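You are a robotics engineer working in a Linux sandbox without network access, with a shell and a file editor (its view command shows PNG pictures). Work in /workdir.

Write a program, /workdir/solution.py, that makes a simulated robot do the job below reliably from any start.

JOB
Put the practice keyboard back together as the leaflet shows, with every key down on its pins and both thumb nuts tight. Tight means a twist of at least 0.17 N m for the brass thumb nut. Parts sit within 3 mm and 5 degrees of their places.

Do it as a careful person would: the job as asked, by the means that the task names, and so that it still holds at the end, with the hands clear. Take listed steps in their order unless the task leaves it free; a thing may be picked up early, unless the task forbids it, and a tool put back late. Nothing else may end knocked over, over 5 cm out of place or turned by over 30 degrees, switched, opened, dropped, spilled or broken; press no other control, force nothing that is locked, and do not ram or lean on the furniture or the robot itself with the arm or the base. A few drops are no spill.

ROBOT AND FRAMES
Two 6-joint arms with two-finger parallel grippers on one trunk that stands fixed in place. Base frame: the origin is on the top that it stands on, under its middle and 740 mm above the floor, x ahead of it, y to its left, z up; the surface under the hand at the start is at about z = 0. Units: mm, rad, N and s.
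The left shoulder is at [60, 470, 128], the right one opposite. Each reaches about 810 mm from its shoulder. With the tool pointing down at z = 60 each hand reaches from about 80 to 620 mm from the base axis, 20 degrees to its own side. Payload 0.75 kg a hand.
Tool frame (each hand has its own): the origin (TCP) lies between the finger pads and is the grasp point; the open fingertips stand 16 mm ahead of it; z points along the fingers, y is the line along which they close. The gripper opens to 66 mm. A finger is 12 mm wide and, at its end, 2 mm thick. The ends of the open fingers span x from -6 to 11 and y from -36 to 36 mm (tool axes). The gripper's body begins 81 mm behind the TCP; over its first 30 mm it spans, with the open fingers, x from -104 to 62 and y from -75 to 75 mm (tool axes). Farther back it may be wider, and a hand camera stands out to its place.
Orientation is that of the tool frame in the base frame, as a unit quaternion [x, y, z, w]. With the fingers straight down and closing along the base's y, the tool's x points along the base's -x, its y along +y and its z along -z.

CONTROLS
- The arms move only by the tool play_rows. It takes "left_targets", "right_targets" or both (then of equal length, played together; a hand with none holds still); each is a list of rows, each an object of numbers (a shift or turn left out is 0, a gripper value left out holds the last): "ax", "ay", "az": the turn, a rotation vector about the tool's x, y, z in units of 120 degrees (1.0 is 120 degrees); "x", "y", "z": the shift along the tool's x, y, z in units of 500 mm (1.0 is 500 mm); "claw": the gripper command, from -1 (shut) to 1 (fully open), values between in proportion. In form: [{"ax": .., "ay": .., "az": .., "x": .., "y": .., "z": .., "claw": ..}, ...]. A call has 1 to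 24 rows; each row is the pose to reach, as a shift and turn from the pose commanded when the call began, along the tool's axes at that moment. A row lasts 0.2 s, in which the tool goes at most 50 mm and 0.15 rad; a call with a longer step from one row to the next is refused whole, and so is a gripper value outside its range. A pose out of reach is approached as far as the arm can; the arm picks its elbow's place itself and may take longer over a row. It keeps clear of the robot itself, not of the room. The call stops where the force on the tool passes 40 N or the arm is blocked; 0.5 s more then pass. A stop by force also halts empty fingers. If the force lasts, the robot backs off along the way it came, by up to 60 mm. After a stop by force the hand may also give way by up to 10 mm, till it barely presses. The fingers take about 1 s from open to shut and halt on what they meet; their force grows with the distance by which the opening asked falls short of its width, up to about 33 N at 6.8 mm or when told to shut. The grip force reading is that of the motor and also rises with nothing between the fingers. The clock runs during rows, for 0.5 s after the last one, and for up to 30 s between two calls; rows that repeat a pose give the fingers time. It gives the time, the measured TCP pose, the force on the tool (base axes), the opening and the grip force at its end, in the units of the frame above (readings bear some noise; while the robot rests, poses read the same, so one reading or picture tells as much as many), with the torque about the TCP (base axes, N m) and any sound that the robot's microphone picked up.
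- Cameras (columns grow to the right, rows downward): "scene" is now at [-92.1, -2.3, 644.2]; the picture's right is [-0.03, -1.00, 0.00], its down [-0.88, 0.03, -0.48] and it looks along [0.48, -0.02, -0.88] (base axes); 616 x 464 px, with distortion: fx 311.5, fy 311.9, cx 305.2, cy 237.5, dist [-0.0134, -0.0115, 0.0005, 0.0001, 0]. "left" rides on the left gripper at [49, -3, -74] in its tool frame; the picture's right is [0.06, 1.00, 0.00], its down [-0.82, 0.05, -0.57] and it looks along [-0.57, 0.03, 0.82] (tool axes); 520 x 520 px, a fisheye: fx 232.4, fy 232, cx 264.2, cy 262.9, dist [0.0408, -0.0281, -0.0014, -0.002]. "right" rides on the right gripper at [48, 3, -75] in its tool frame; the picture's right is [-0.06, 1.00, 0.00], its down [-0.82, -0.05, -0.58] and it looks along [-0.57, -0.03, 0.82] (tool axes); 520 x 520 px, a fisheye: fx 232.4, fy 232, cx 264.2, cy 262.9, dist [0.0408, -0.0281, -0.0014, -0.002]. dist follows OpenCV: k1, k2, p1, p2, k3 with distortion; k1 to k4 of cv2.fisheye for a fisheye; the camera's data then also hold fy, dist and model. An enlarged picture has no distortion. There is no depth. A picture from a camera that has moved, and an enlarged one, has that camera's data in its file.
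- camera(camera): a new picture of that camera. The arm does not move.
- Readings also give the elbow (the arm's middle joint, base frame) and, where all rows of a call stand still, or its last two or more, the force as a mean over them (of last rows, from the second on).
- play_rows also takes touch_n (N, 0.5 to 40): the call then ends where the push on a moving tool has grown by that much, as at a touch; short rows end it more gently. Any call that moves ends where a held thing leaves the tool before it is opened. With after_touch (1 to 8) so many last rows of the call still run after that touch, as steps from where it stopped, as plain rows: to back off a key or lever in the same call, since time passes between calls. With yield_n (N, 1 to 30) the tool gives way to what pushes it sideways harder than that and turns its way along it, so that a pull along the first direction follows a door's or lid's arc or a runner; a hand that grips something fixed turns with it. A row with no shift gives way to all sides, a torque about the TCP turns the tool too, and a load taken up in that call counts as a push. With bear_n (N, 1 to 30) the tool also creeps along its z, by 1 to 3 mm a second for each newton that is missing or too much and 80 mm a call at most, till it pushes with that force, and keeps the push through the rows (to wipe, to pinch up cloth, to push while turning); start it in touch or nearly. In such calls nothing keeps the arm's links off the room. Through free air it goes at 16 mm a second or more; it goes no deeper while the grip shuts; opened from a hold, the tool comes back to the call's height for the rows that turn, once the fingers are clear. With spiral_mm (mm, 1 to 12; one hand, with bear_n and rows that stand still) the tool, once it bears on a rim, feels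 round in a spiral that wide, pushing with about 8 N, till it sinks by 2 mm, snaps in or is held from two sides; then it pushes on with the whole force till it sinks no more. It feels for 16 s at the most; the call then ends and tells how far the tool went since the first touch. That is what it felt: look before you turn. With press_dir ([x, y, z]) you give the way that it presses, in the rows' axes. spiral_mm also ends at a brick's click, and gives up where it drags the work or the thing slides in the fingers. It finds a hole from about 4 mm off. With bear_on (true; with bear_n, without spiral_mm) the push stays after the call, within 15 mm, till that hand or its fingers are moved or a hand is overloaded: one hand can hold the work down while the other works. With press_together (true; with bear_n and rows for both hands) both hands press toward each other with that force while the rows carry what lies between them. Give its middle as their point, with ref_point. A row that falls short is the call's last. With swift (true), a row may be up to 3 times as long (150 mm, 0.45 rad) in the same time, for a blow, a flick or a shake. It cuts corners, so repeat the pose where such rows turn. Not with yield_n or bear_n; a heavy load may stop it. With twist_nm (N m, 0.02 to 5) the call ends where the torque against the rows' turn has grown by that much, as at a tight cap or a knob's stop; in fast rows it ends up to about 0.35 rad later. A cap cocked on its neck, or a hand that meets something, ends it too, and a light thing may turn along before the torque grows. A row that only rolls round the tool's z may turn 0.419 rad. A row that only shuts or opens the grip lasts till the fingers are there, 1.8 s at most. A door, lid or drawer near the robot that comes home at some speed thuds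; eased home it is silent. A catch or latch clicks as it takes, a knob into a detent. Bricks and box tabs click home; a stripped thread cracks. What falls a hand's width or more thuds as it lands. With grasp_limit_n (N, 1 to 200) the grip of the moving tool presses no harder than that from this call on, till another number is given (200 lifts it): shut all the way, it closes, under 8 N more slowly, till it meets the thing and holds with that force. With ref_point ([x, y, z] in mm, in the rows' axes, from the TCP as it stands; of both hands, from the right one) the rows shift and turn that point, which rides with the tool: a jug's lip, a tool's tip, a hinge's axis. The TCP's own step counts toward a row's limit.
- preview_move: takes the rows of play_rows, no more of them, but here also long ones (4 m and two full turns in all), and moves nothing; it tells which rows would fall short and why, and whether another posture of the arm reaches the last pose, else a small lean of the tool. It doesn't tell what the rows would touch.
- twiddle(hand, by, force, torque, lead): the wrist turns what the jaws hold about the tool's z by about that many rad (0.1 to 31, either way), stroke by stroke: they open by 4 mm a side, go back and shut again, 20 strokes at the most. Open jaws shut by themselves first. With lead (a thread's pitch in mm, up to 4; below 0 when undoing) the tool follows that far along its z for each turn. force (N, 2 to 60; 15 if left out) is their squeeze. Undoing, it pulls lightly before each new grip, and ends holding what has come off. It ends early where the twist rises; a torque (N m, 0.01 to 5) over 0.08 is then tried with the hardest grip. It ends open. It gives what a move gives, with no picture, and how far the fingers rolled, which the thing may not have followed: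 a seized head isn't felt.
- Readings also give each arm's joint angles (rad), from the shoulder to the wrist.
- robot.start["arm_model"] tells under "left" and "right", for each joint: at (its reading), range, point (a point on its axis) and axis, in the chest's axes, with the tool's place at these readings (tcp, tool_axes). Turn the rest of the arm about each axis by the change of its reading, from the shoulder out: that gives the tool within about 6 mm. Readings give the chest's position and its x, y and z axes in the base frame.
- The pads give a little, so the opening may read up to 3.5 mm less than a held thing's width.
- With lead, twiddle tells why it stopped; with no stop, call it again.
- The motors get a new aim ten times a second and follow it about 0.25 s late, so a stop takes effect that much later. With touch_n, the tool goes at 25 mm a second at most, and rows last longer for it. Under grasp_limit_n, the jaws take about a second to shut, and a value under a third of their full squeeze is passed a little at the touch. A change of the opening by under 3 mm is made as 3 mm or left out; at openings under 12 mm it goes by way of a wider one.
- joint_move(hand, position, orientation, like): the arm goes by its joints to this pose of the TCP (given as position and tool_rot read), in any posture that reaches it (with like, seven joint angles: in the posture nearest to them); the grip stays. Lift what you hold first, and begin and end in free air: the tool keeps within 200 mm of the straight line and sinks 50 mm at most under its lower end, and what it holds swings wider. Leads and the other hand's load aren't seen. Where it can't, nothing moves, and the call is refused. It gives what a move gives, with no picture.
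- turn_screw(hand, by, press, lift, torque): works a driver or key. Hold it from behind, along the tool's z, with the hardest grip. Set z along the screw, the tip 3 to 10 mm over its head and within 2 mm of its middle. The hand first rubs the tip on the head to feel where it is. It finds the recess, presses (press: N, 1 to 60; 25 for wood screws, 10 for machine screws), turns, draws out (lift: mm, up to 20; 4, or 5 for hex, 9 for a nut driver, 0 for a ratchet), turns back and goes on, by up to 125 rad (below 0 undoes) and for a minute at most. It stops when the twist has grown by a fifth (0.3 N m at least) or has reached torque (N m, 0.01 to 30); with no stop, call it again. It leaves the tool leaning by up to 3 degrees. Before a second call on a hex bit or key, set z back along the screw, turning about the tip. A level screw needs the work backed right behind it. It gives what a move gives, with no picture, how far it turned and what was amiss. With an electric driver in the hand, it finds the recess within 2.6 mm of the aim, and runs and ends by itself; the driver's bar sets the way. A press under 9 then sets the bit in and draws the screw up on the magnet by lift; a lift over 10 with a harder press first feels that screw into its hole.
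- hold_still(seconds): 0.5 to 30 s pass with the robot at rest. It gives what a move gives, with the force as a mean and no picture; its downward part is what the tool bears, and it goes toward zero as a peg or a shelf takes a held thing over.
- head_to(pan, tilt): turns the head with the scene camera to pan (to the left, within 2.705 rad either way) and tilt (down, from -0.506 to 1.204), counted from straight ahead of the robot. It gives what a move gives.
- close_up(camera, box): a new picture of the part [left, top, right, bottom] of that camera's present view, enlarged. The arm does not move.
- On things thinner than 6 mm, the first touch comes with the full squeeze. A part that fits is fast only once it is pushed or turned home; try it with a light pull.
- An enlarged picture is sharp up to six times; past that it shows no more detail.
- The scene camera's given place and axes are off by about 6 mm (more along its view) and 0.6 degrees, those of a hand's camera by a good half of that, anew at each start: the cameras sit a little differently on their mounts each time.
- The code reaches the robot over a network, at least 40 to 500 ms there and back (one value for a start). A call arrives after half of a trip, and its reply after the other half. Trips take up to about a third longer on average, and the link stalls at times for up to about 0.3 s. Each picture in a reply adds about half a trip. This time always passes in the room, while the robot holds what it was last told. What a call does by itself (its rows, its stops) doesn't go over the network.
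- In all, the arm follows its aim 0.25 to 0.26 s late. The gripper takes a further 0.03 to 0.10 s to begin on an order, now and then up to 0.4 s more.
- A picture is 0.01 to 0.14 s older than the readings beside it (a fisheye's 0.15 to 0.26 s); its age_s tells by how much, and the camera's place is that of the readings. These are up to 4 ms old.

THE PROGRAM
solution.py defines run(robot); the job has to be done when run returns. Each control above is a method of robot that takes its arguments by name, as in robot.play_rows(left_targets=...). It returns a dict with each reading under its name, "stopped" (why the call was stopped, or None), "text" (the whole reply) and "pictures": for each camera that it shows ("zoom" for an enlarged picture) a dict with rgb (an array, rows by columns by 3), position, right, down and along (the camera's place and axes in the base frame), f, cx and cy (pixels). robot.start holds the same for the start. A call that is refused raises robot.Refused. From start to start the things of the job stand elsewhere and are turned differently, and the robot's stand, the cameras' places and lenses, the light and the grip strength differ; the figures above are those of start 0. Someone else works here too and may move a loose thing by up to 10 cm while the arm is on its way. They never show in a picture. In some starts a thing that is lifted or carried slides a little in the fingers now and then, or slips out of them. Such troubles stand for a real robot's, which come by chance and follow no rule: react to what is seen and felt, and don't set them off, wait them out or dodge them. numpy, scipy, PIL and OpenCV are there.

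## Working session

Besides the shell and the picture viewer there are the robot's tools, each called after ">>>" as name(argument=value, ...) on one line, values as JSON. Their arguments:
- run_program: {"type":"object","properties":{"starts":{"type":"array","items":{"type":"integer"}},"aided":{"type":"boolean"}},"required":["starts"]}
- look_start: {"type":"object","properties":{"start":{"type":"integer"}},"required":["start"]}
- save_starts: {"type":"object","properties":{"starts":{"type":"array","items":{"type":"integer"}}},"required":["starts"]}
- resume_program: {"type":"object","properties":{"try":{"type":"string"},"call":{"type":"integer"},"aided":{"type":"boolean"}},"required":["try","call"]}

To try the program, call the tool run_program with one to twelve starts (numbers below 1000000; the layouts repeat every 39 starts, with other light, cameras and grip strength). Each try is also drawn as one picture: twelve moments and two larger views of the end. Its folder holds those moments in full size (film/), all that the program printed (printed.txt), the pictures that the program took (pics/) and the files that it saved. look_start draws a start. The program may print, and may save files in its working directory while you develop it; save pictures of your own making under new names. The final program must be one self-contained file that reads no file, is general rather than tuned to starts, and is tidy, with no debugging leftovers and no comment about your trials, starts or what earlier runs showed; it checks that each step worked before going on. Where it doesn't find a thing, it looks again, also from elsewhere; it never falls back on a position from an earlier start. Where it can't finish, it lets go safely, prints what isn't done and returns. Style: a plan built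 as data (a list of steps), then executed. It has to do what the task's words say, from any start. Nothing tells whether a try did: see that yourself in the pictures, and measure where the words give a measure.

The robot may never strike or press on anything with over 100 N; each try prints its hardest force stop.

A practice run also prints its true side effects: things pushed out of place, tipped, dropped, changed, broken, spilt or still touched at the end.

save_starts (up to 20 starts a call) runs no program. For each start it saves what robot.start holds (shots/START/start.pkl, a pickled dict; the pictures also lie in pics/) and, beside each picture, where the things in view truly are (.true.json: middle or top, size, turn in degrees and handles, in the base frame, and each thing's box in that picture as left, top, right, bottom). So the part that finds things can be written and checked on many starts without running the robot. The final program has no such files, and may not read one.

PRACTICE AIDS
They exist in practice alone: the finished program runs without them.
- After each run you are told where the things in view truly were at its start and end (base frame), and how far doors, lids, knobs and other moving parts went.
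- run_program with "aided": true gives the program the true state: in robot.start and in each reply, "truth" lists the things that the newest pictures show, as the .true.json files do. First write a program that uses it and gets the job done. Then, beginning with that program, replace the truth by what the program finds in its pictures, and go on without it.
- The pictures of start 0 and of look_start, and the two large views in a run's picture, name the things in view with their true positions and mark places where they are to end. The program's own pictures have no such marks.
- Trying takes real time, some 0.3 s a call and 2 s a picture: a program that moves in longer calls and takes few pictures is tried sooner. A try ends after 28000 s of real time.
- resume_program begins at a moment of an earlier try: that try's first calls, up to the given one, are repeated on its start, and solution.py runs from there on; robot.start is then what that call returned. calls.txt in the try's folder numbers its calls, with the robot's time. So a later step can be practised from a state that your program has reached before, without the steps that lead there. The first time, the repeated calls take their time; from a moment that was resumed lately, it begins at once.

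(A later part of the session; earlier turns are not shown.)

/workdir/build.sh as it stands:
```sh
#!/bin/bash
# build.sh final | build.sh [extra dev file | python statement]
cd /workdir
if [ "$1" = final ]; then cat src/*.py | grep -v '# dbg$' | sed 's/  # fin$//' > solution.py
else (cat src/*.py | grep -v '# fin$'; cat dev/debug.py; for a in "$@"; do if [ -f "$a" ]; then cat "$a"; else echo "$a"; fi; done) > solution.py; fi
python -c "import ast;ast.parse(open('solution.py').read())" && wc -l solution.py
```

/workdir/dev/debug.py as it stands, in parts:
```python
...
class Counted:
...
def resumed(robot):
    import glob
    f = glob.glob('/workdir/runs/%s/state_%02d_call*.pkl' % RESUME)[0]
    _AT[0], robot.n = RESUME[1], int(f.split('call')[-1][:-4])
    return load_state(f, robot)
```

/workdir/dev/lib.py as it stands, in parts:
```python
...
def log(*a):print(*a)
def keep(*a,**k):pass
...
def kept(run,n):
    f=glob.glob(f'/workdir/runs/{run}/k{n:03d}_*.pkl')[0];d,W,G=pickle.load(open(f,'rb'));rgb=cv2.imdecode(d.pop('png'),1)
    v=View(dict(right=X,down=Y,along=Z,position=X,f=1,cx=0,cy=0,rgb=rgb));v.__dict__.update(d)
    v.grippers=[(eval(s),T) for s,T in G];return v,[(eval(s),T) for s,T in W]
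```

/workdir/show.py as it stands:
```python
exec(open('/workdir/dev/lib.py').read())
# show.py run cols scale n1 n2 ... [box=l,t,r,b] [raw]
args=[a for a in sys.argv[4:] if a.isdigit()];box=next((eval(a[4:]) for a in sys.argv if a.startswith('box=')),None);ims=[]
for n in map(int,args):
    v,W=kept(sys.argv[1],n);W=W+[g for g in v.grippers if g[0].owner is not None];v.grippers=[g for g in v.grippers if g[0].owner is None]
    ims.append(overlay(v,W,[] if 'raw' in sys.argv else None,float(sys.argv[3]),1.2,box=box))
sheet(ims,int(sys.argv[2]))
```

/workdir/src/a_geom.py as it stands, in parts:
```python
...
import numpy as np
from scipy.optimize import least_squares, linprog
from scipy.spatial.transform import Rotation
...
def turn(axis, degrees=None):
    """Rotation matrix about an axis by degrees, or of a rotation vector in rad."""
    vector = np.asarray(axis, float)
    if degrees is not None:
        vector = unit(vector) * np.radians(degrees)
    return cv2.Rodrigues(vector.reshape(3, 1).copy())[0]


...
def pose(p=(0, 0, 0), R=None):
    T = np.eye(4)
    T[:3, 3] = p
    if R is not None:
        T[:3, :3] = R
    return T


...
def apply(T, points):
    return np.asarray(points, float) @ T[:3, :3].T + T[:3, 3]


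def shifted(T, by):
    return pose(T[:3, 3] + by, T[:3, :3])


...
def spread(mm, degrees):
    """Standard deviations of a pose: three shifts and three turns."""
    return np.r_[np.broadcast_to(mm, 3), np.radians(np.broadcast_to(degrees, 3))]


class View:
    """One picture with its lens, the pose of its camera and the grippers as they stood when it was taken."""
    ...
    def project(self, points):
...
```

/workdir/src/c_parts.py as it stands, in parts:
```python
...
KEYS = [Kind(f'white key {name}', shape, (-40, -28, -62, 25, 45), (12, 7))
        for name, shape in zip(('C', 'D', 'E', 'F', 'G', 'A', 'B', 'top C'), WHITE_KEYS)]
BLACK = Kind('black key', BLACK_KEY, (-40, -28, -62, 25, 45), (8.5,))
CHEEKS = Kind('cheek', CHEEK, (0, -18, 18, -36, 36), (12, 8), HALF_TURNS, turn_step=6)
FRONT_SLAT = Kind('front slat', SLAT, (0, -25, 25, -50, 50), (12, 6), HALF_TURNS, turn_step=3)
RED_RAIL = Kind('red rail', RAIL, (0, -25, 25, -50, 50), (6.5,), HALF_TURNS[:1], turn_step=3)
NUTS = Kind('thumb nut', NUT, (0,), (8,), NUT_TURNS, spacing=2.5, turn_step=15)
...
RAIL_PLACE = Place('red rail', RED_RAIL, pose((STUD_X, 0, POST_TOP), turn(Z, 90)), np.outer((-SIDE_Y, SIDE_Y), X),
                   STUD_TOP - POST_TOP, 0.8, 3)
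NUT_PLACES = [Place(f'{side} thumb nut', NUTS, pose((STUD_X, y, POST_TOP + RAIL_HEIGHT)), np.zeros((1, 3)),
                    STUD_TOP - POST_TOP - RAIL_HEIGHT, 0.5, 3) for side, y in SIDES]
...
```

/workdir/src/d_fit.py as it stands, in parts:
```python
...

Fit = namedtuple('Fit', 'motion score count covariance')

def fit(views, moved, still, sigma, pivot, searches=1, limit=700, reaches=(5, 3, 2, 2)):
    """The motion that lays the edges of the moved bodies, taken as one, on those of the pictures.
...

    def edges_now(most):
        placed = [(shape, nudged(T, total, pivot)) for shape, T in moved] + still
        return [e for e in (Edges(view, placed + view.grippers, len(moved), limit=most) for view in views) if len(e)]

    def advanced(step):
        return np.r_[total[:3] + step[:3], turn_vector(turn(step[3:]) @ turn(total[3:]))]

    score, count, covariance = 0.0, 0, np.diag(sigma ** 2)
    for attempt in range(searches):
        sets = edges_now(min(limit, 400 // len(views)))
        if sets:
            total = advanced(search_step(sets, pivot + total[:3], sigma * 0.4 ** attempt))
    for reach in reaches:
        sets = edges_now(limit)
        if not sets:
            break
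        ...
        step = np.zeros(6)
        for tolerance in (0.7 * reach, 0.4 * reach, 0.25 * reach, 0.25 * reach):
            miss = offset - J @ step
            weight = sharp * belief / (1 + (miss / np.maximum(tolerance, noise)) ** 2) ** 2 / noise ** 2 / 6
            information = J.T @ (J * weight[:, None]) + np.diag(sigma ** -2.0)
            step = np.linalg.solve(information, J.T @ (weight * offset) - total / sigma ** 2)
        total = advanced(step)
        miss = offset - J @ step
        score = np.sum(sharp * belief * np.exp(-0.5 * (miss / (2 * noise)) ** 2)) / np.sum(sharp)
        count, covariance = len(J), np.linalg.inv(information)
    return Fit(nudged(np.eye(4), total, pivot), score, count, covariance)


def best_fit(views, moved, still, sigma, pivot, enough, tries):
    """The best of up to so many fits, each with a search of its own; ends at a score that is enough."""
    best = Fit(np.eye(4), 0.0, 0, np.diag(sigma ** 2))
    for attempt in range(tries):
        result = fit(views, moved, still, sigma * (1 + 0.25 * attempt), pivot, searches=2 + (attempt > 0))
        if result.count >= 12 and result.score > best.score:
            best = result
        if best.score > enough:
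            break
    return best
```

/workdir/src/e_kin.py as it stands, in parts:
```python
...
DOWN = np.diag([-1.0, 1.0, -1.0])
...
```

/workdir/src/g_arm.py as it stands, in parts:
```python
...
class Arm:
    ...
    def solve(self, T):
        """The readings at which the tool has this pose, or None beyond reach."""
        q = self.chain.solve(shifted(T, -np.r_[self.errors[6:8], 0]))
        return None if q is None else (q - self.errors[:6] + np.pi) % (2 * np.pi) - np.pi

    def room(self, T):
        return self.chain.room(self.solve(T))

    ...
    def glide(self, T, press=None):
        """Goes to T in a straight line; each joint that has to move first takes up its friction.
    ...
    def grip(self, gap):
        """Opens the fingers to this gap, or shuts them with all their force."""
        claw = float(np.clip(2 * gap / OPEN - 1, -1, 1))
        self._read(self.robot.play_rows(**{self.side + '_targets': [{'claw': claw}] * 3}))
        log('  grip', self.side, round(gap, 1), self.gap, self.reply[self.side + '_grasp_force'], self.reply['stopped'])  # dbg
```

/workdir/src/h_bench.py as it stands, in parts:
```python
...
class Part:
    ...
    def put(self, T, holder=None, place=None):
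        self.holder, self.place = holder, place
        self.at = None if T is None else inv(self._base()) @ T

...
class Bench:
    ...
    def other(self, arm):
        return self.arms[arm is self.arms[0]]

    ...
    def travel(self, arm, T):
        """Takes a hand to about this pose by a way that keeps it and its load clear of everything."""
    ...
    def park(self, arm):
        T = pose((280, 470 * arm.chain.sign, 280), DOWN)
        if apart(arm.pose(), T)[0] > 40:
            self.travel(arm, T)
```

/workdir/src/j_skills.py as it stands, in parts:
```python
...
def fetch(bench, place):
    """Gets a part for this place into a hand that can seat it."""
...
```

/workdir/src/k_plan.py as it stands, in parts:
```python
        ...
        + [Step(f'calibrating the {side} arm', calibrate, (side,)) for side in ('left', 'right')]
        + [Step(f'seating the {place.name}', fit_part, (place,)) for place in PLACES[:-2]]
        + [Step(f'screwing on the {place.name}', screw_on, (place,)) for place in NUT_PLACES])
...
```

```bash
cd /workdir && for s in 35 1; do grep -E "==|SEATED|TROUBLE|route|STOP" runs/020_start$s/log.txt | grep -v "route.* 0.0 " | cut -c1-210 | sed 's/array//g; s/seating the //' ; done
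```

```text
   0 == finding the frame and the parts t 0.0 0.0
 148 == calibrating the left arm t 3.3 7.3
 211 == calibrating the right arm t 91.2 7.3
 264 == white key C t 91.2 147.1
 347  SEATED white key C 0.91 [ 0.4  -0.36 -0.75  0.4  -0.55 -0.74]
 347 == white key D t 213.6 147.1
 347 route white key D 1.8 [('right', ([-62.,   0.,   9.]), ([ 0.3, -0. , -1. ]), 0)]
 442  SEATED white key D 0.91 [1.17 0.68 1.09 1.17 0.53 0.13]
 442 == white key E t 221.5 287.4
 442 route white key E 0.8 [('right', ([-40.,   0.,   9.]), ([ 0.3, -0. , -1. ]), 0)]
 529  SEATED white key E 0.91 [ 0.09 -0.09  0.63  0.09 -0.14  0.44]
 529 == white key F t 221.5 356.6
 529 route white key F 4.2 [('left', ([-40.,   0.,  14.]), ([ 0.3, -0. , -1. ]), 0)]
 549 route white key F 4.2 [('left', ([-40.,   0.,  14.]), ([ 0.3, -0. , -1. ]), 0)]
 557 route white key F 4.2 [('left', ([-40.,   0.,  14.]), ([ 0.3, -0. , -1. ]), 0)]
 582 route white key F 2.5 [('left', ([-41.,   0.,  15.]), ([ 0.3, -0. , -1. ]), 0)]
 634  SEATED white key F 0.88 [-0.41 -0.26 -1.06 -0.39  0.49  0.9 ]
 634 == white key G t 436.3 364.8
 634 route white key G 0.9 [('left', ([-40.,   0.,   9.]), ([ 0.3, -0. , -1. ]), 0)]
 732  SEATED white key G 0.88 [ 0.13 -0.28  1.09  0.13 -0.23  0.67]
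 732 == white key A t 507.5 364.8
 813  SEATED white key A 0.93 [ 0.15 -0.23  0.11  0.15 -0.3  -0.25]
 813 == white key B t 515.5 570.8
 813 route white key B 10.8 [('left', ([25.,  0.,  9.]), ([-0.3,  0. , -1. ]), 0), ('right', ([-40.,   0.,  11.]), ([ 0.5, -0. , -0.9]), 0)]
 842 route white key B 8.5 [('left', ([24., -0.,  9.]), ([-0.2, -0. , -1. ]), 0), ('right', ([-40.,   0.,  11.]), ([ 0.5, -0. , -0.9]), 0)]
 881 route white key B 0.1 [('right', ([-40.,   0.,  11.]), ([ 0.5, -0. , -0.9]), 0)]
 948  SEATED white key B 0.88 [-0.27  0.39  0.44 -0.27  0.28  0.38]
 948 == white key top C t 635.2 683.6
 948 route white key top C 3.3 [('right', ([-40.,   0.,  13.]), ([ 0.,  0., -1.]), 0)]
 976 route white key top C 2.4 [('right', ([-41.,   0.,  14.]), ([ 0.,  0., -1.]), 0)]
1027  SEATED white key top C 0.93 [-0.38 -0.56 -0.22 -0.38 -0.51 -0.29]
1027 == black key C sharp t 635.2 746.5
1028 route black key C sharp 0.5 [('left', ([-40.,   0.,  23.]), ([ 0.,  0., -1.]), 0)]
1107  SEATED black key C sharp 0.66 [ 0.44  0.09 -0.77  0.45  1.04 -0.53]
1107 == black key D sharp t 810.1 754.6
1107 route black key D sharp 0.5 [('left', ([-40.,   0.,  23.]), ([ 0.,  0., -1.]), 0)]
1188  SEATED black key D sharp 0.59 [-0.2   1.05  1.93 -0.19  2.37  1.81]
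1188 == black key F sharp t 868.5 754.6
1188 route black key F sharp 0.5 [('right', ([-40.,   0.,  23.]), ([ 0.,  0., -1.]), 0)]
1219 route black key F sharp 0.1 [('right', ([-41.,  -0.,  22.]), ([ 0.,  0., -1.]), 0)]
1281  SEATED black key F sharp 0.70 [ 0.15 -0.28 -0.35  0.15 -0.52 -0.48]
1281 == black key G sharp t 876.6 933.9
1281 route black key G sharp 0.5 [('right', ([-40.,   0.,  23.]), ([ 0.,  0., -1.]), 0)]
1358  SEATED black key G sharp 0.69 [ 0.25  0.39 -2.31  0.26  0.99 -1.47]
1358 == black key A sharp t 876.6 993.2
1358 route black key A sharp 4.9 [('left', ([-62.,   0.,  25.]), ([ 0.5, -0. , -0.9]), 0)]
1388 route black key A sharp 1.3 [('left', ([-61.,   0.,  25.]), ([ 0.5, -0. , -0.9]), 0)]
1449  SEATED black key A sharp 0.67 [-0.    0.64  0.11 -0.    1.02  0.12]
1449 == left cheek t 1056.4 1001.0
1450 route left cheek 2.5 [('left', ([ 0.,  0., 26.]), ([ 0.,  0., -1.]), 0)]
1475 route left cheek 1.8 [('left', ([-0.,  0., 26.]), ([ 0., -0., -1.]), 0)]
1545  SEATED left cheek 0.70 [ 0.08 -0.52 -1.62  0.07 -0.69 -0.56]
1545 == right cheek t 1124.2 1001.0
1545 route right cheek 2.7 [('right', ([ 0.,  0., 26.]), ([ 0.,  0., -1.]), 0)]
1573 route right cheek 1.8 [('right', ([-0.,  0., 27.]), ([ 0.,  0., -1.]), 0)]
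1622  SEATED right cheek 0.61 [-0.09 -0.8   1.75 -0.09 -0.8   2.04]
1622 == front slat t 1132.3 1186.5
1623 route front slat 5.7 [('right', ([ 0.,  0., 21.]), ([-0.3,  0. , -1. ]), 0)]
1643 route front slat 4.0 [('right', ([ 0.,  0., 22.]), ([-0.3,  0. , -1. ]), 0)]
1677  SEATED front slat 0.82 [-0.08 -0.04 -0.56  0.24 -0.04 -0.81]
1677 == red rail t 1132.3 1231.0
1678 route red rail 3.0 [('right', ([0., 0., 3.]), ([ 0.3,  0. , -1. ]), 0)]
1860 TROUBLE the red rail didn't find its guides
1860 == red rail t 1132.3 1293.7
2016 TROUBLE the red rail didn't find its guides
2016 == red rail t 1132.3 1334.2
2216 TROUBLE the red rail didn't find its guides
   0 == finding the frame and the parts t 0.0 0.0
 149 == calibrating the left arm t 1.4 3.6
 216 == calibrating the right arm t 88.7 3.6
 263 == white key C t 88.7 138.5
 333  SEATED white key C 0.92 [-0.27  0.3  -0.68 -0.27  0.47 -0.68]
 333 == white key D t 194.4 138.5
 333 route white key D 11.2 [('right', ([25.,  0.,  8.]), ([ 0.,  0., -1.]), 0), ('left', ([-62.,   0.,  11.]), ([ 0.5, -0. , -0.9]), 0)]
 364 route white key D 9.7 [('right', ([24., -0.,  8.]), ([-0., -0., -1.]), 0), ('left', ([-62.,   0.,  11.]), ([ 0.5, -0. , -0.9]), 0)]
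 460  SEATED white key D 0.84 [ 1.24 -0.33  1.56  1.26 -0.41 -0.25]
 460 == white key E t 295.0 256.1
 460 route white key E 10.8 [('right', ([25.,  0.,  9.]), ([-0.3,  0. , -1. ]), 0), ('left', ([-40.,   0.,  11.]), ([ 0.5, -0. , -0.9]), 0)]
 490 route white key E 8.5 [('right', ([26.,  0., 10.]), ([-0.2,  0. , -1. ]), 0), ('left', ([-40.,   0.,  11.]), ([ 0.5, -0. , -0.9]), 0)]
 590  SEATED white key E 0.84 [-0.18 -0.33  1.02 -0.18 -0.5   0.59]
 590 == white key F t 396.6 356.8
 590 route white key F 3.4 [('left', ([-40.,   0.,  13.]), ([ 0.,  0., -1.]), 0)]
 617 route white key F 2.4 [('left', ([-40.,   0.,  14.]), ([ 0., -0., -1.]), 0)]
 670  SEATED white key F 0.93 [-0.79  0.05 -1.67 -0.77  0.19 -0.  ]
 670 == white key G t 453.9 356.8
 745  SEATED white key G 0.91 [ 0.46 -0.22  0.45  0.46  0.01 -0.08]
 745 == white key A t 516.9 356.8
 745 route white key A 2.3 [('right', ([-40.,   0.,  16.]), ([ 0.5, -0. , -0.9]), 0)]
 825  SEATED white key A 0.83 [ 0.4   0.07  1.46  0.41 -0.32  0.15]
 825 == white key B t 524.6 585.4
 896  SEATED white key B 0.92 [0.39 0.42 0.53 0.39 0.1  0.16]
 896 == white key top C t 643.6 593.0
 896 route white key top C 4.0 [('right', ([-40.,   0.,  14.]), ([ 0.3, -0. , -1. ]), 0)]
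 925 route white key top C 2.5 [('right', ([-40.,   0.,  14.]), ([ 0.3,  0. , -1. ]), 0)]
 989  SEATED white key top C 0.91 [ 0.77 -0.41 -0.73  0.77 -0.49 -0.21]
 989 == black key C sharp t 651.5 709.0
 989 route black key C sharp 0.5 [('left', ([-40.,   0.,  23.]), ([ 0.,  0., -1.]), 0)]
1061  SEATED black key C sharp 0.61 [ 0.29 -0.21  1.44  0.29  0.04  1.11]
1061 == black key D sharp t 766.9 717.0
1062 route black key D sharp 0.5 [('left', ([-40.,   0.,  23.]), ([ 0.,  0., -1.]), 0)]
1150  SEATED black key D sharp 0.59 [ 0.92 -0.21  0.41  0.93 -0.03  0.06]
1150 == black key F sharp t 834.1 717.0
1151 route black key F sharp 0.5 [('left', ([-40.,   0.,  23.]), ([ 0.,  0., -1.]), 0)]
1240  SEATED black key F sharp 0.71 [-0.6   0.19  0.57 -0.6   0.93  1.01]
1240 == black key G sharp t 898.2 717.0
1240 route black key G sharp 3.6 [('right', ([-62.,   0.,  25.]), ([ 0.5, -0. , -0.9]), 0)]
1271 route black key G sharp 0.2 [('right', ([-62.,  -0.,  25.]), ([ 0.5,  0. , -0.9]), 0)]
1340  SEATED black key G sharp 0.69 [-0.46 -1.05  1.38 -0.46 -1.01  1.48]
1340 == black key A sharp t 905.8 976.4
1340 route black key A sharp 2.0 [('right', ([-40.,   0.,  25.]), ([ 0.5, -0. , -0.9]), 0)]
1422  SEATED black key A sharp 0.56 [ 0.03 -0.17  0.04  0.03  0.48  0.14]
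1422 == left cheek t 905.8 1040.2
1426 route left cheek 14.1 [('right', ([-18.,   0.,  25.]), ([ 0.5, -0. , -0.9]), 0), ('left', ([18.,  0., 29.]), ([-0.5,  0. , -0.9]), 0)]
1452 route left cheek 12.1 [('right', ([-17.,   0.,  26.]), ([ 0.5,  0. , -0.9]), 0), ('left', ([18.,  0., 29.]), ([-0.5,  0. , -0.9]), 0)]
1496 route left cheek 1.2 [('left', ([18., -0., 31.]), ([-0.5,  0. , -0.9]), 0)]
1532  SEATED left cheek 0.56 [0.49 0.3  1.54 0.49 0.24 1.21]
1532 == right cheek t 1126.1 1104.3
1533 route right cheek 11.8 [('left', ([ 0.,  0., 17.]), ([-0.3, -1. , -0. ]), 0), ('right', ([-36.,   0.,  26.]), ([ 0.,  0., -1.]), 0)]
1559 route right cheek 11.1 [('left', ([ 1., -1., 17.]), ([-0.3, -1. , -0. ]), 0), ('right', ([-36.,   0.,  26.]), ([ 0.,  0., -1.]), 0)]
1604 route right cheek 2.2 [('right', ([-36.,  -0.,  25.]), ([-0., -0., -1.]), 0)]
1657  SEATED right cheek 0.91 [-0.74 -0.22  0.56 -0.75  0.04  0.48]
1657 == front slat t 1187.8 1220.4
1658 route front slat 4.9 [('left', ([ 0.,  0., 20.]), ([ 0.,  0., -1.]), 0)]
1685 route front slat 3.8 [('left', ([ 0.,  0., 21.]), ([ 0., -0., -1.]), 0)]
1721 TROUBLE the front slat didn't find its guides
1721 == front slat t 1271.3 1226.8
1721 route front slat 3.9 [('left', ([ 1.,  1., 20.]), ([ 0.1, -0. , -1. ]), 0)]
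1765  SEATED front slat 0.51 [-0.17 -0.01 -1.62  0.82 -0.02 -1.52]
1765 == red rail t 1306.9 1226.8
1765 route red rail 0.8 [('left', ([0., 0., 2.]), ([ 0.,  0., -1.]), 0)]
1913 TROUBLE the red rail didn't find its guides
1913 == red rail t 1366.5 1226.8
2044 TROUBLE the red rail didn't find its guides
2044 == red rail t 1409.7 1226.8
2092 TROUBLE the red rail didn't find its guides
```

```bash
cd /workdir && awk '/seating the white key E/{f++} f==1' runs/020_start12/log.txt | grep '\[k' | head -6 | tr '\n' ' '; echo; awk '/seating the red rail/{f++} f==1' runs/020_start35/log.txt | grep -v glide | cut -c1-150 | head -70
```

```text
 446     [k037]  450     [k038]  455     [k039]  469     [k040]  485     [k041]  491     [k042] 
1677 == seating the red rail t 1132.3 1231.0
1678 route red rail 3.0 [('right', array([0., 0., 3.]), array([ 0.3,  0. , -1. ]), 0)]
1678   travel right [220. -40.  91.] via 2 margin 2.0 q [ 1.15  0.28  1.69  0.17  0.95 -0.46]
1681   grip right 53.0 52.8 0.0 None
1681   sight red rail 0.68 127 [-1.12  1.95  7.82 -2.68  0.03  0.5 ] sd [0.18 0.39 0.8  0.48 1.99 0.15]
1681     [k155]
1683   grip right 27.0 26.8 0.1 None
1687   sight red rail 0.77 128 [-0.25 -0.06 -0.88  0.54 -0.03 -0.11] sd [0.11 1.38 0.59 0.4  0.99 0.11]
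1687     [k156]
1695   grip right 0 16.9 33.1 None
1701   sight red rail 0.57 113 [ 0.43 -0.   -0.88  0.05  0.05  0.  ] sd [0.16 1.44 0.94 0.57 1.48 0.13]
1701     [k157]
1701 route red rail 0.0 [('right', array([-0.,  0.,  4.]), array([ 0.3, -0. , -1. ]), 0)]
1701   travel right [426. -22. 130.] via 2 margin 3.0 q [ 0.81  0.72  0.82  0.21  1.4  -0.75]
1705   frame 0.66 0.48 101 [ 0.75 -0.41 -0.48  0.2   0.22  0.16]
1705   sight red rail 0.86 114 [-0.48  0.51 -4.41  2.35  0.12 -0.15] sd [0.11 1.39 0.39 0.31 1.47 0.11]
1705     [k158]
1705  seen [-2.05  3.89 44.28 -0.89  3.65 54.49]
1708  at 37.4 [-0.88  1.26 38.31 -1.55  1.26 37.79]
1710  at 31.4 [-0.2   1.07 28.81 -0.95  1.07 28.73]
1711   frame 0.62 0.43 99 [-0.44 -0.05  0.21  0.1  -0.16 -0.03]
1711   sight red rail 0.86 112 [ 0.03  0.45 -0.27  0.01  0.02  0.03] sd [0.11 1.37 0.41 0.32 1.47 0.08]
1711     [k159]
1711  seen [ 0.52  1.68 28.34 -0.45  1.67 27.92]
1718  at 28.4 [-0.25  0.28 28.48  0.15  0.28 28.31]
1722  at 26.4 [ 0.03  0.36 28.57  0.51  0.36 28.61]
1727  at 19.9 [ 0.19  0.69 27.12  0.96  0.68 28.74]
1734  at 22.9 [ 0.05  0.66 26.83  0.68  0.65 28.94]
1735   frame 0.64 0.40 103 [ 0.06 -0.25  0.19 -0.   -0.08  0.04]
1735   sight red rail 0.86 111 [-0.01  0.22 -0.17 -1.22 -0.01  0.09] sd [0.11 1.38 0.42 0.32 1.49 0.08]
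1735     [k160]
1735  seen [ 0.15  1.   28.66  0.57  0.98 26.24]
1743  at 22.9 [ 0.4   0.94 26.84  0.22  0.94 27.85]
1749  at 22.9 [ 0.14  0.83 26.95 -0.09  0.83 27.72]
1756  at 22.9 [ 0.27  0.78 26.45 -0.01  0.78 27.94]
1762  at 22.9 [-0.08  0.62 26.21 -0.02  0.62 28.17]
1769  at 22.9 [-0.23  0.92 26.81  0.2   0.92 27.26]
1771   frame 0.62 0.42 104 [-0.12  0.3  -0.12 -0.    0.   -0.06]
1771   sight red rail 0.84 109 [-0.01  0.32  0.17 -0.75  0.    0.07] sd [0.11 1.39 0.42 0.32 1.49 0.08]
1771     [k161]
1771  seen [ 0.12  0.96 28.49  0.06  0.95 26.16]
1779  at 22.9 [-0.59  0.25 26.93 -0.16  0.24 28.06]
1785  at 22.9 [-0.87 -0.02 27.24 -0.57 -0.02 27.58]
1792  at 22.9 [-0.62  0.01 27.03 -0.54  0.01 27.9 ]
1799  at 22.9 [-0.84 -0.19 27.1  -0.47 -0.19 27.82]
1806  at 22.9 [ 0.09  0.9  27.47 -0.27  0.9  27.25]
1808   frame 0.63 0.41 105 [ 0.25 -0.24  0.19 -0.04 -0.06 -0.  ]
1808   sight red rail 0.86 111 [-0.    0.32  0.18 -0.64  0.02 -0.04] sd [0.11 1.38 0.39 0.31 1.47 0.08]
1808     [k162]
1808  seen [-0.19  1.4  28.51 -0.4   1.38 26.06]
1816  at 22.9 [-1.38  0.21 27.14 -1.61  0.21 27.76]
1822  at 22.9 [-1.09  0.24 27.23 -1.52  0.24 27.36]
1829  at 22.9 [-0.47  0.9  27.25 -1.    0.9  27.4 ]
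1835  at 22.9 [-1.43 -0.27 26.89 -1.55 -0.27 27.23]
1842  at 22.9 [-1.32 -0.   27.11 -1.32 -0.   26.9 ]
1843   frame 0.63 0.42 104 [ 0.07  0.35 -0.14  0.09 -0.03 -0.01]
1843   sight red rail 0.86 111 [-0.    0.28  0.07 -0.57  0.06  0.05] sd [0.1  1.38 0.4  0.3  1.47 0.07]
1843     [k163]
1843  seen [-1.26 -0.02 28.54 -1.48 -0.03 25.85]
1850  at 22.9 [-1.17  0.08 27.42 -1.45  0.08 27.03]
1856  at 22.9 [-1.25  0.19 27.02 -1.41  0.19 27.35]
1860  at 35.4 [ 0.64 -0.11 35.18  0.48 -0.12 36.06]
1860 TROUBLE the red rail didn't find its guides
```

```bash
cd /workdir && python show.py 020_start12 2 1.4 37 39 && cp pics/tmp.png pics/a.png && python show.py 020_start35 2 1.5 156 161 && cp pics/tmp.png pics/b.png
```

```text
(no output)
```

View /workdir/pics/a.png

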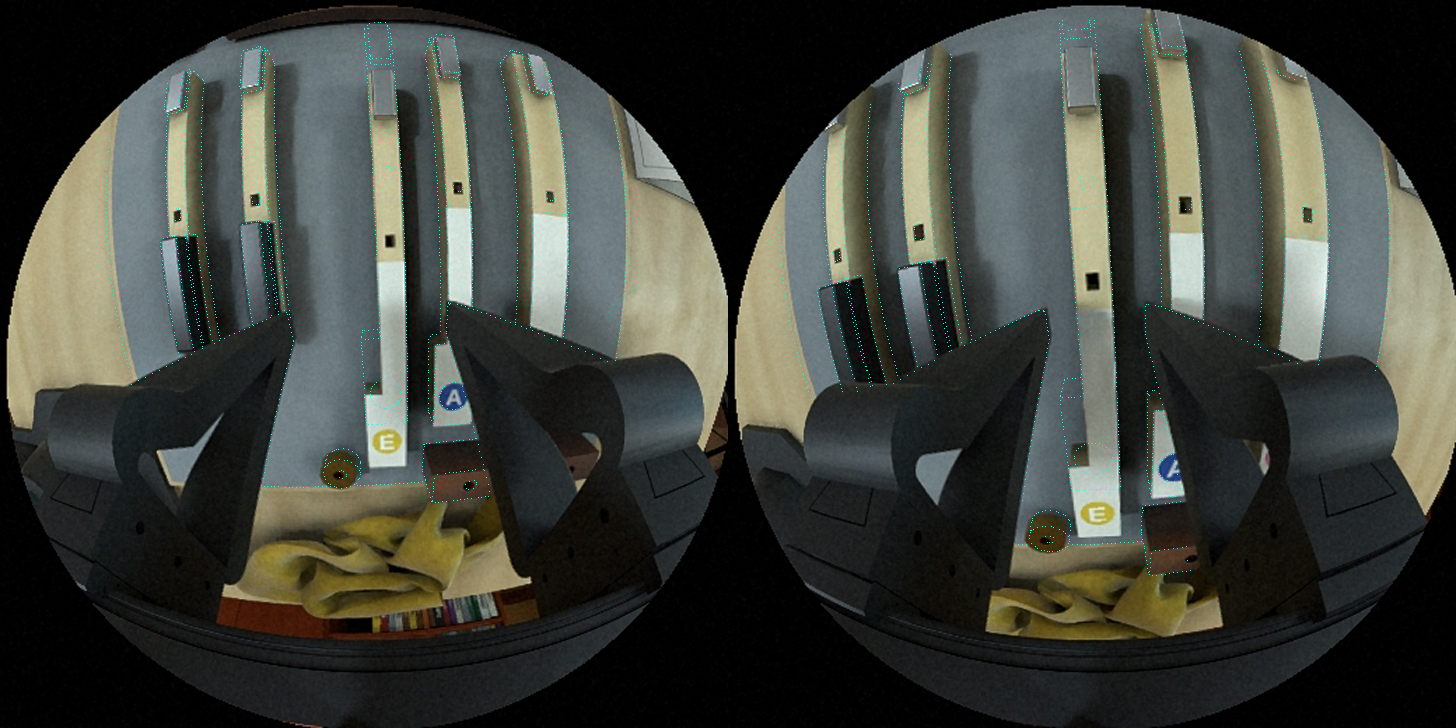

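View /workdir/pics/b.png

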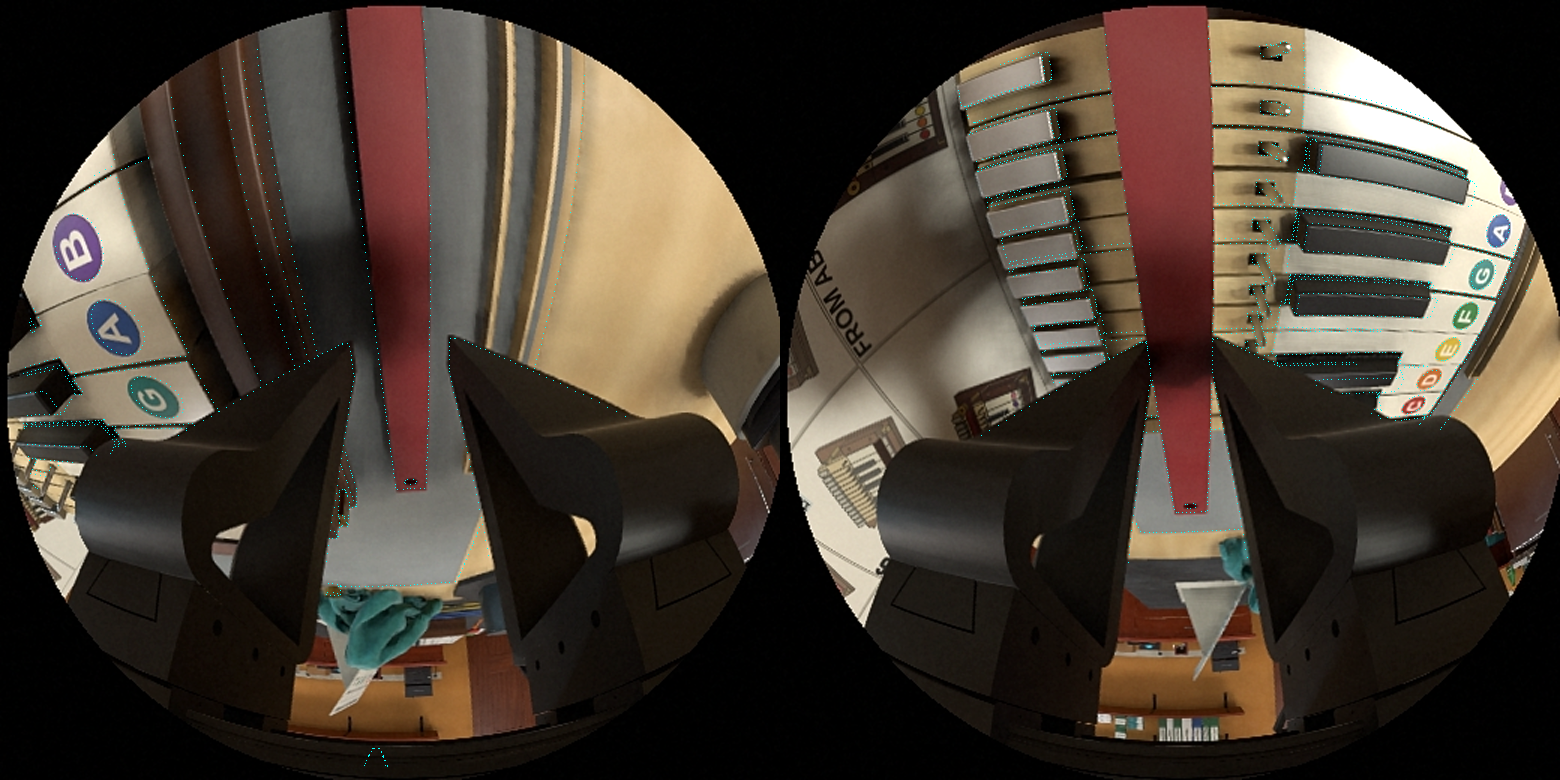

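```bash
cd /workdir && python - <<'EOF'
s=open('src/d_fit.py').read()
s=s.replace("Fit = namedtuple('Fit', 'motion score count covariance')","Fit = namedtuple('Fit', 'motion score count covariance support')")
s=s.replace("score, count, covariance = 0.0, 0, np.diag(sigma ** 2)","score, count, covariance, support = 0.0, 0, np.diag(sigma ** 2), 0.0")
s=s.replace('''        score = np.sum(sharp * belief * np.exp(-0.5 * (miss / (2 * noise)) ** 2)) / np.sum(sharp)
''','''        found = belief * np.exp(-0.5 * (miss / (2 * noise)) ** 2)
        score = np.sum(sharp * found) / np.sum(sharp)
        told, offered = (J.T @ (J * (share * sharp / noise ** 2 / 6)[:, None]) + np.diag(spread(2, 4) ** -2) for share in (found, 1))
        support = eigvalsh(told, offered)[0]
''')
s=s.replace("score, count, covariance)\n\n\ndef best","score, count, covariance, support)\n\n\ndef best").replace("np.diag(sigma ** 2))\n    for attempt in range(tries)","np.diag(sigma ** 2), 0.0)\n    for attempt in range(tries)")
open('src/d_fit.py','w').write(s)
s=open('src/a_geom.py').read()
s=s.replace("from scipy.optimize","from scipy.linalg import eigvalsh\nfrom scipy.optimize")
open('src/a_geom.py','w').write(s)
EOF
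cat > /tmp/c.py <<'EOF'
exec(open('/workdir/dev/lib.py').read())
from collections import defaultdict
R=defaultdict(list)
names={id(k.shape):k.name[:5] for k in [*KEYS,BLACK,CHEEKS,FRONT_SLAT,RED_RAIL,NUTS]}
for run in sys.argv[1:]:
  for f in sorted(glob.glob(f'/workdir/runs/{run}/k*_sight.pkl')):
    n=int(f.split('/k')[-1][:3]);v,W=kept(run,n)
    r=fit([v],W[:1],W[1:],spread(1.5,1.5),apply(W[0][1],W[0][0].middle),searches=0,reaches=(2,))
    R[names[id(W[0][0])]].append((r.score,r.support,run[9:],n))
for k,v in R.items():
    a=np.array([x[:2] for x in v]);print(k,len(v),'score pct',np.percentile(a[:,0],[0,10,50,90]),'support',np.percentile(a[:,1],[0,10,50,90]))
    print('   ',[(round(float(s),2),round(float(u),2),r,n) for s,u,r,n in sorted(v,key=lambda x:x[1])[:22 if k=='white' else 7]])
EOF
python /tmp/c.py 020_start12 020_start35 020_start1
cat > dev/x8.py <<'EOF'
RESUME=('020_start35',3)
def run(robot):
    robot=Counted(robot);bench=resumed(robot)
    for place in (RAIL_PLACE,NUT_PLACES[0]):
        part=fetch(bench,place);arm=part.holder;bench.park(bench.other(arm));home=arm.pose()
        s=arm.chain.sign
        for R,p in ((turn(Z,-60*s)@turn(Y,-45)@DOWN,(200,0,350)),(turn(Z,-90*s)@turn(Y,-90)@DOWN,(150,0,380)),(turn(Z,-100*s)@turn(Y,-100)@DOWN,(100,0,380))):
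            q=arm.solve(pose(p,R))
            if arm.chain.room(q)<0: log('no',p);continue
            for roll in (0,1.57):
                q[5]=roll;bench.travel(arm,arm.pose(q))
                whole=View(robot.camera(camera='scene')['pictures']['scene']);whole.T=bench.scene_error@whole.T
                c=whole.project(part.middle);h=60 if part.kind.round else 130
                v=View(robot.close_up(camera='scene',box=np.clip(np.r_[c-h,c+h],0,[616,464]*2).tolist())['pictures']['zoom']);v.T=bench.scene_error@v.T
                keep('x',v,[part.body])
        bench.travel(arm,home);arm.glide(shifted(home,-41*Z),press=0);arm.grip(40);part.put(part.T);arm.glide(home)
EOF
./build.sh dev/x8.py; ls runs/020_start35/state_03*
```

```text
white 172 score pct [0.01 0.59 0.88 0.94] support [0.   0.06 0.59 0.86]
    [(0.01, 0.0, '35', 46), (0.02, 0.01, '35', 45), (0.57, 0.01, '12', 46), (0.55, 0.02, '12', 51), (0.55, 0.02, '12', 48), (0.55, 0.02, '12', 50), (0.48, 0.02, '12', 40), (0.55, 0.04, '12', 43), (0.56, 0.04, '12', 42), (0.55, 0.04, '12', 52), (0.5, 0.04, '12', 37), (0.5, 0.04, '12', 38), (0.52, 0.04, '12', 41), (0.56, 0.04, '12', 49), (0.58, 0.04, '12', 47), (0.57, 0.05, '12', 45), (0.54, 0.05, '12', 44), (0.55, 0.05, '12', 39), (0.86, 0.15, '35', 73), (0.87, 0.18, '35', 72), (0.82, 0.19, '1', 28), (0.85, 0.2, '1', 39)]
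black 80 score pct [0.52 0.63 0.73 0.84] support [0.03 0.05 0.17 0.45]
    [(0.67, 0.03, '35', 98), (0.61, 0.03, '35', 106), (0.72, 0.03, '35', 94), (0.76, 0.03, '35', 96), (0.63, 0.04, '35', 105), (0.75, 0.05, '1', 94), (0.71, 0.05, '35', 112)]
cheek 38 score pct [0.56 0.64 0.8  0.92] support [0.16 0.3  0.47 0.81]
    [(0.7, 0.16, '35', 138), (0.79, 0.19, '35', 137), (0.79, 0.26, '1', 146), (0.63, 0.29, '1', 134), (0.74, 0.3, '1', 135), (0.7, 0.32, '35', 134), (0.79, 0.35, '1', 145)]
front 19 score pct [0.5  0.54 0.69 0.82] support [0.27 0.3  0.51 0.75]
    [(0.5, 0.27, '1', 157), (0.56, 0.29, '1', 161), (0.78, 0.3, '35', 148), (0.69, 0.31, '35', 147), (0.57, 0.31, '1', 160), (0.55, 0.35, '1', 152), (0.5, 0.37, '1', 162)]
red r 39 score pct [0.59 0.82 0.86 0.9 ] support [0.11 0.6  0.72 0.85]
    [(0.59, 0.11, '35', 157), (0.79, 0.49, '1', 163), (0.69, 0.53, '35', 155), (0.78, 0.57, '35', 156), (0.83, 0.61, '1', 170), (0.87, 0.62, '1', 164), (0.89, 0.62, '1', 165)]
1797 solution.py
runs/020_start35/state_03_call54.pkl
```

>>> resume_program(try="020_start35", call=54, aided=true)

```text
start 35: the program crashed; ended at 190 s after 27 calls; force stops 0; side effects: none; picture: runs/021_start35/film.png
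truly, at the start (base frame, mm): red-dot piano key middle [431.0, 242.0, 22.0], turned 180.0 degrees; orange-dot piano key middle [485.0, -282.0, 22.0], turned 0.0 degrees; yellow-dot piano key middle [327.0, -282.0, 22.0], turned 0.0 degrees; green-dot piano key middle [480.0, 242.0, 22.0], turned 180.0 degrees; teal-dot piano key middle [336.0, 242.0, 22.0], turned 180.0 degrees; blue-dot piano key middle [379.0, -282.0, 22.0], turned 0.0 degrees; purple-dot piano key middle [392.0, 242.0, 22.0], turned 180.0 degrees; pink-dot piano key middle [433.0, -282.0, 22.0], turned 0.0 degrees; black piano key middle [290.0, 217.0, 24.0], turned 180.0 degrees; black piano key middle [247.0, 217.0, 24.0], turned 180.0 degrees; black piano key middle [204.0, 217.0, 24.0], turned 180.0 degrees; black piano key middle [282.0, -257.0, 24.0], turned 0.0 degrees; black piano key middle [237.0, -257.0, 24.0], turned 0.0 degrees; cheek block middle [425.0, 388.0, 25.0], turned -90.0 degrees; cheek block middle [425.0, -428.0, 25.0], turned -90.0 degrees; front slat middle [97.0, -78.0, 13.0], turned -89.0 degrees
truly, at the end (base frame, mm): red-dot piano key middle [431.0, 242.0, 22.0], turned 180.0 degrees; orange-dot piano key middle [485.0, -282.0, 22.0], turned 0.0 degrees; yellow-dot piano key middle [327.0, -282.0, 22.0], turned 0.0 degrees; green-dot piano key middle [480.0, 242.0, 22.0], turned 180.0 degrees; teal-dot piano key middle [336.0, 242.0, 22.0], turned 180.0 degrees; blue-dot piano key middle [379.0, -282.0, 22.0], turned 0.0 degrees; purple-dot piano key middle [392.0, 242.0, 22.0], turned 180.0 degrees; pink-dot piano key middle [433.0, -282.0, 22.0], turned 0.0 degrees; black piano key middle [290.0, 217.0, 24.0], turned 180.0 degrees; black piano key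 middle [247.0, 217.0, 24.0], turned 180.0 degrees; black piano key middle [204.0, 217.0, 24.0], turned 180.0 degrees; black piano key middle [282.0, -257.0, 24.0], turned 0.0 degrees; black piano key middle [237.0, -257.0, 24.0], turned 0.0 degrees; cheek block middle [425.0, 388.0, 25.0], turned -90.0 degrees; cheek block middle [425.0, -428.0, 25.0], turned -90.0 degrees; front slat middle [97.0, -78.0, 13.0], turned -89.0 degrees
Traceback (most recent call last):
  File "solution.py", line 1786, in run
    part=fetch(bench,place);arm=part.holder;bench.park(bench.other(arm));home=arm.pose()
  File "solution.py", line 1569, in fetch
    take(bench, part, legs[0])
    ~~~~^^^^^^^^^^^^^^^^^^^^^^
  File "solution.py", line 1534, in take
    raise Trouble(f'the fingers missed the {part.kind.name}')
<run_path>.Trouble: the fingers missed the red rail
```

```bash
cd /workdir && python show.py 020_start35 3 1.1 45 46 94 98 106 112
```

```text
(no output)
```

View /workdir/pics/tmp.png

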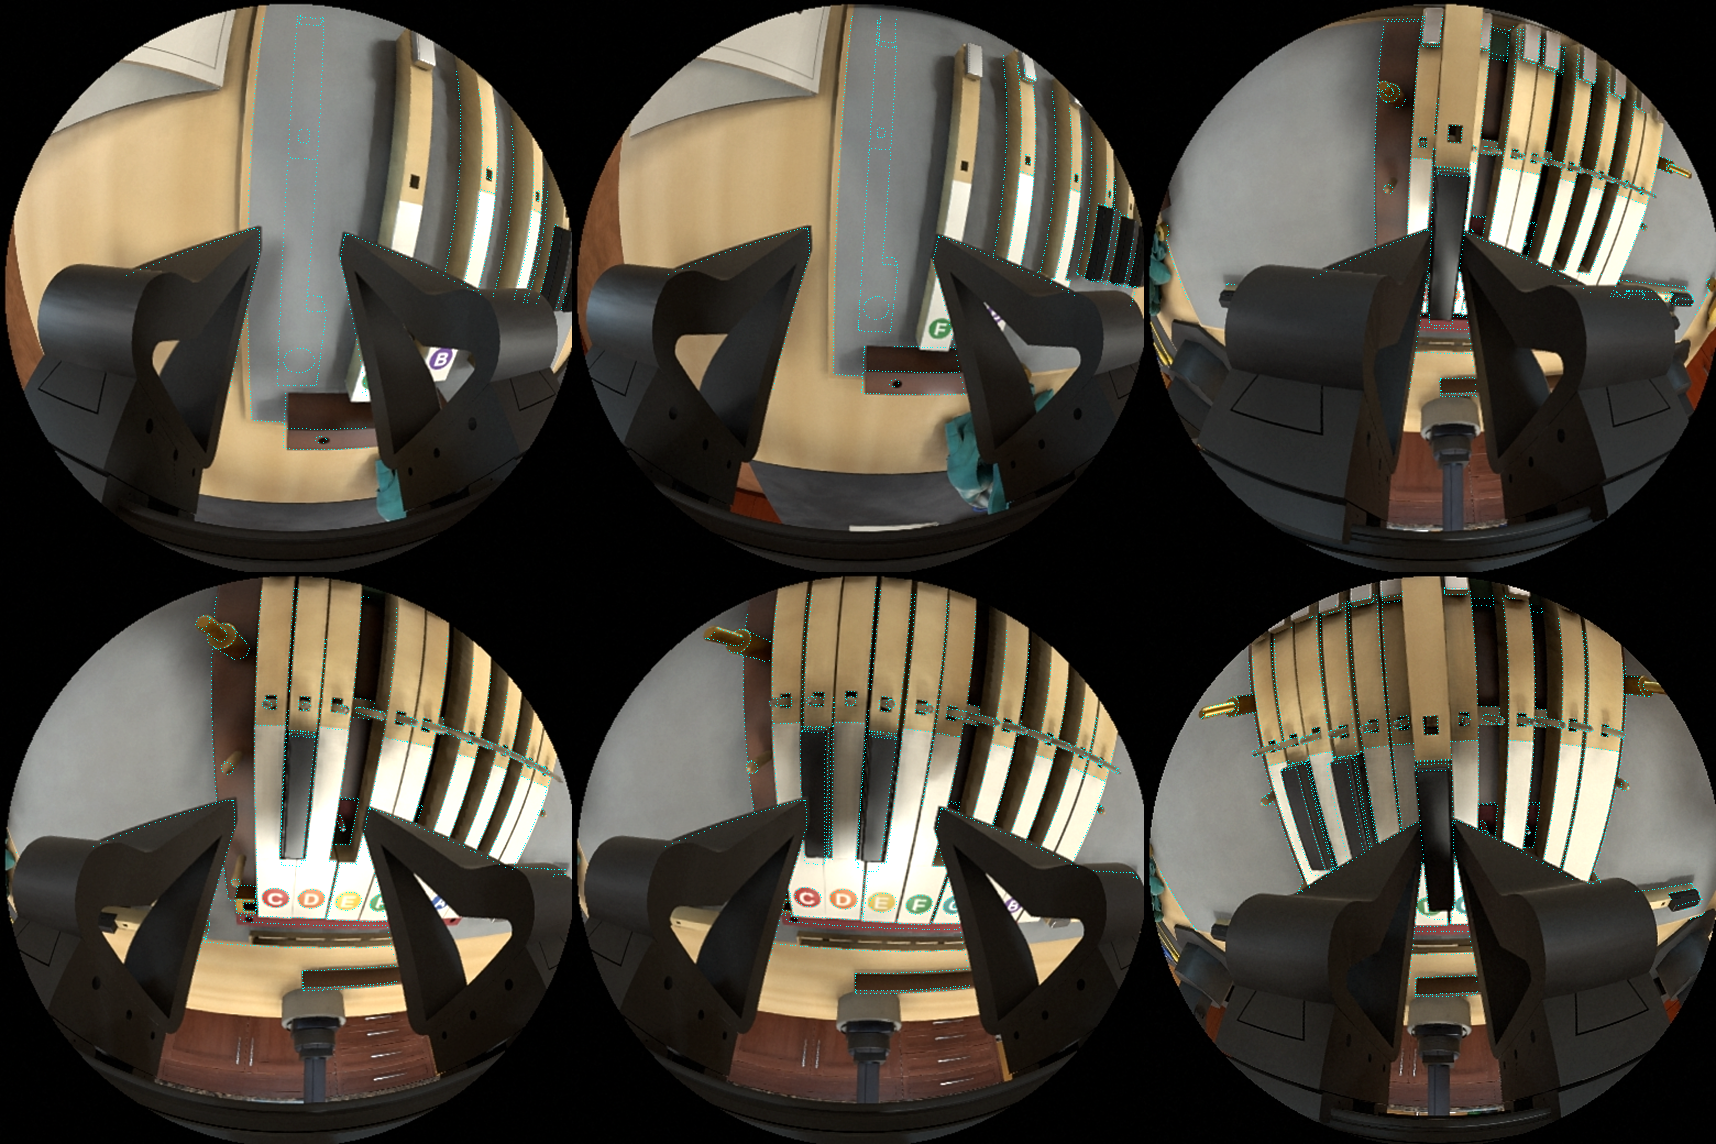

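```bash
cd /workdir && cut -c1-170 runs/021_start35/log.txt; grep found runs/020_start35/log.txt | grep -E "rail|nut"; python show.py 021_start35 2 1.5 1 2
```

```text
 108 route red rail 1.6 [('right', array([0., 0., 3.]), array([-0.3,  0. , -1. ]), 0)]
 108   travel right [220.   2.  89.] via 2 margin 7.0 q [ 1.25  0.78  0.85 -0.04  1.77 -0.3 ]
 113   grip right 53.0 53.0 0.1 None
 114   sight red rail 0.55 147 [-1.53  0.49  4.16  1.21  0.08  0.2 ] sd [0.18 1.86 0.55 1.39 2.35 0.13]
 114     [k001]
 115   grip right 36.0 35.9 0.0 None
 118   glide right None [-0.48  0.34 -3.17 -0.21  0.17  0.01] [ 0.  7. -2.  2. -1. -0.] F [3.0, 10.6, -0.1]
 119   glide right None [ 0.73 -1.5   0.51 -0.15 -0.1   0.05] [-1. -4.  6. -3.  0. -1.] F [2.2, 9.6, -0.5]
 120   sight red rail 0.15 172 [-6.13  0.   -0.19  0.   -0.17 -0.19] sd [0.33 2.01 1.9  1.26 1.5  0.26]
 120     [k002]
 122   glide right None [-0.3   0.41  0.58  0.11 -0.05  0.13] [ 1. -1. -1. -1. -1. -1.] F [-2.6, -9.5, -2.0]
 122 route red rail 1.6 [('right', array([0., 0., 3.]), array([-0.3,  0. , -1. ]), 0)]
 122   travel right [218.   1.  94.] via 0 margin 7.0 q [ 1.25  0.75  0.89 -0.04  1.74 -0.3 ]
 125   grip right 53.0 53.0 0.0 None
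 126   sight red rail 0.54 217 [-9.89 -0.66  7.71 -0.5  -0.39  0.13] sd [0.13 3.5  1.43 1.37 1.27 0.11]
 126     [k003]
 126 route red rail 1.6 [('right', array([0., 0., 3.]), array([-0.3,  0. , -1. ]), 0)]
 126   travel right [208.   1. 102.] via 0 margin 7.0 q [ 1.28  0.74  0.88 -0.04  1.76 -0.28]
 128   grip right 53.0 53.0 0.0 None
 128   sight red rail 0.51 151 [ 1.16 -7.87 19.34 -2.79  0.02 -0.13] sd [0.23 1.92 1.77 1.65 2.99 0.19]
 129     [k004]
 129 route red rail 1.6 [('right', array([0., 0., 3.]), array([-0.3,  0. , -1. ]), 0)]
 129   travel right [209.  -3. 120.] via 0 margin 7.0 q [ 1.28  0.77  0.78 -0.06  1.89 -0.29]
 131   grip right 53.0 53.0 0.0 None
 131   sight red rail 0.48 144 [-0.34 -1.5   4.71 -0.01 -0.18 -0.02] sd [0.25 2.18 2.54 1.99 2.88 0.21]
 131     [k005]
 133   grip right 36.0 35.9 0.1 None
 135   glide right None [-0.12  0.91 -0.35  0.23 -0.03 -0.13] [ 0.  1. -1.  1. -4.  3.] F [3.5, 11.2, 1.0]
 136   glide right None [ 0.2   0.2   2.76 -0.   -0.04 -0.02] [-0. -1. -8. -1.  9. -0.] F [2.6, 7.8, 1.0]
 137   sight red rail 0.48 171 [-0.06  0.56 -2.33  1.15 -0.01 -0.37] sd [0.15 1.34 1.33 1.   1.47 0.14]
 137     [k006]
 138   glide right None [-0.08 -0.5  -2.38 -0.21 -0.09 -0.1 ] [ 1.  3.  4. -2. -3.  3.] F [3.9, 10.8, -0.4]
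 139   glide right None [ 0.46  0.51  0.49 -0.13 -0.07  0.03] [ 0.  4. -8. -2.  6. -0.] F [1.7, 9.3, -1.0]
 140   glide right 0 [ 0.09  0.05 -0.41 -0.25 -0.    0.07] [ 0.  4. -5. -1.  5. -1.] F [1.9, 9.0, 0.1]
 142   grip right 0 0.0 25.9 None
 143   grip right 36.0 35.9 0.0 None
 145   glide right None [-0.35 -1.86 -0.89  0.01  0.09  0.09] [-1. -8. 18.  1. -9. -2.] F [-2.4, -9.8, -1.6]
 131 found red rail 0.69 [219. -22.  13.] [-0.01  0.01  1.  ]
 141 found thumb nut 0.51 [ 306. -428.   18.] [-0.1 -1.   0. ]
 148 found thumb nut 0.44 [328. 403.  14.] [-0. -0.  1.]
```

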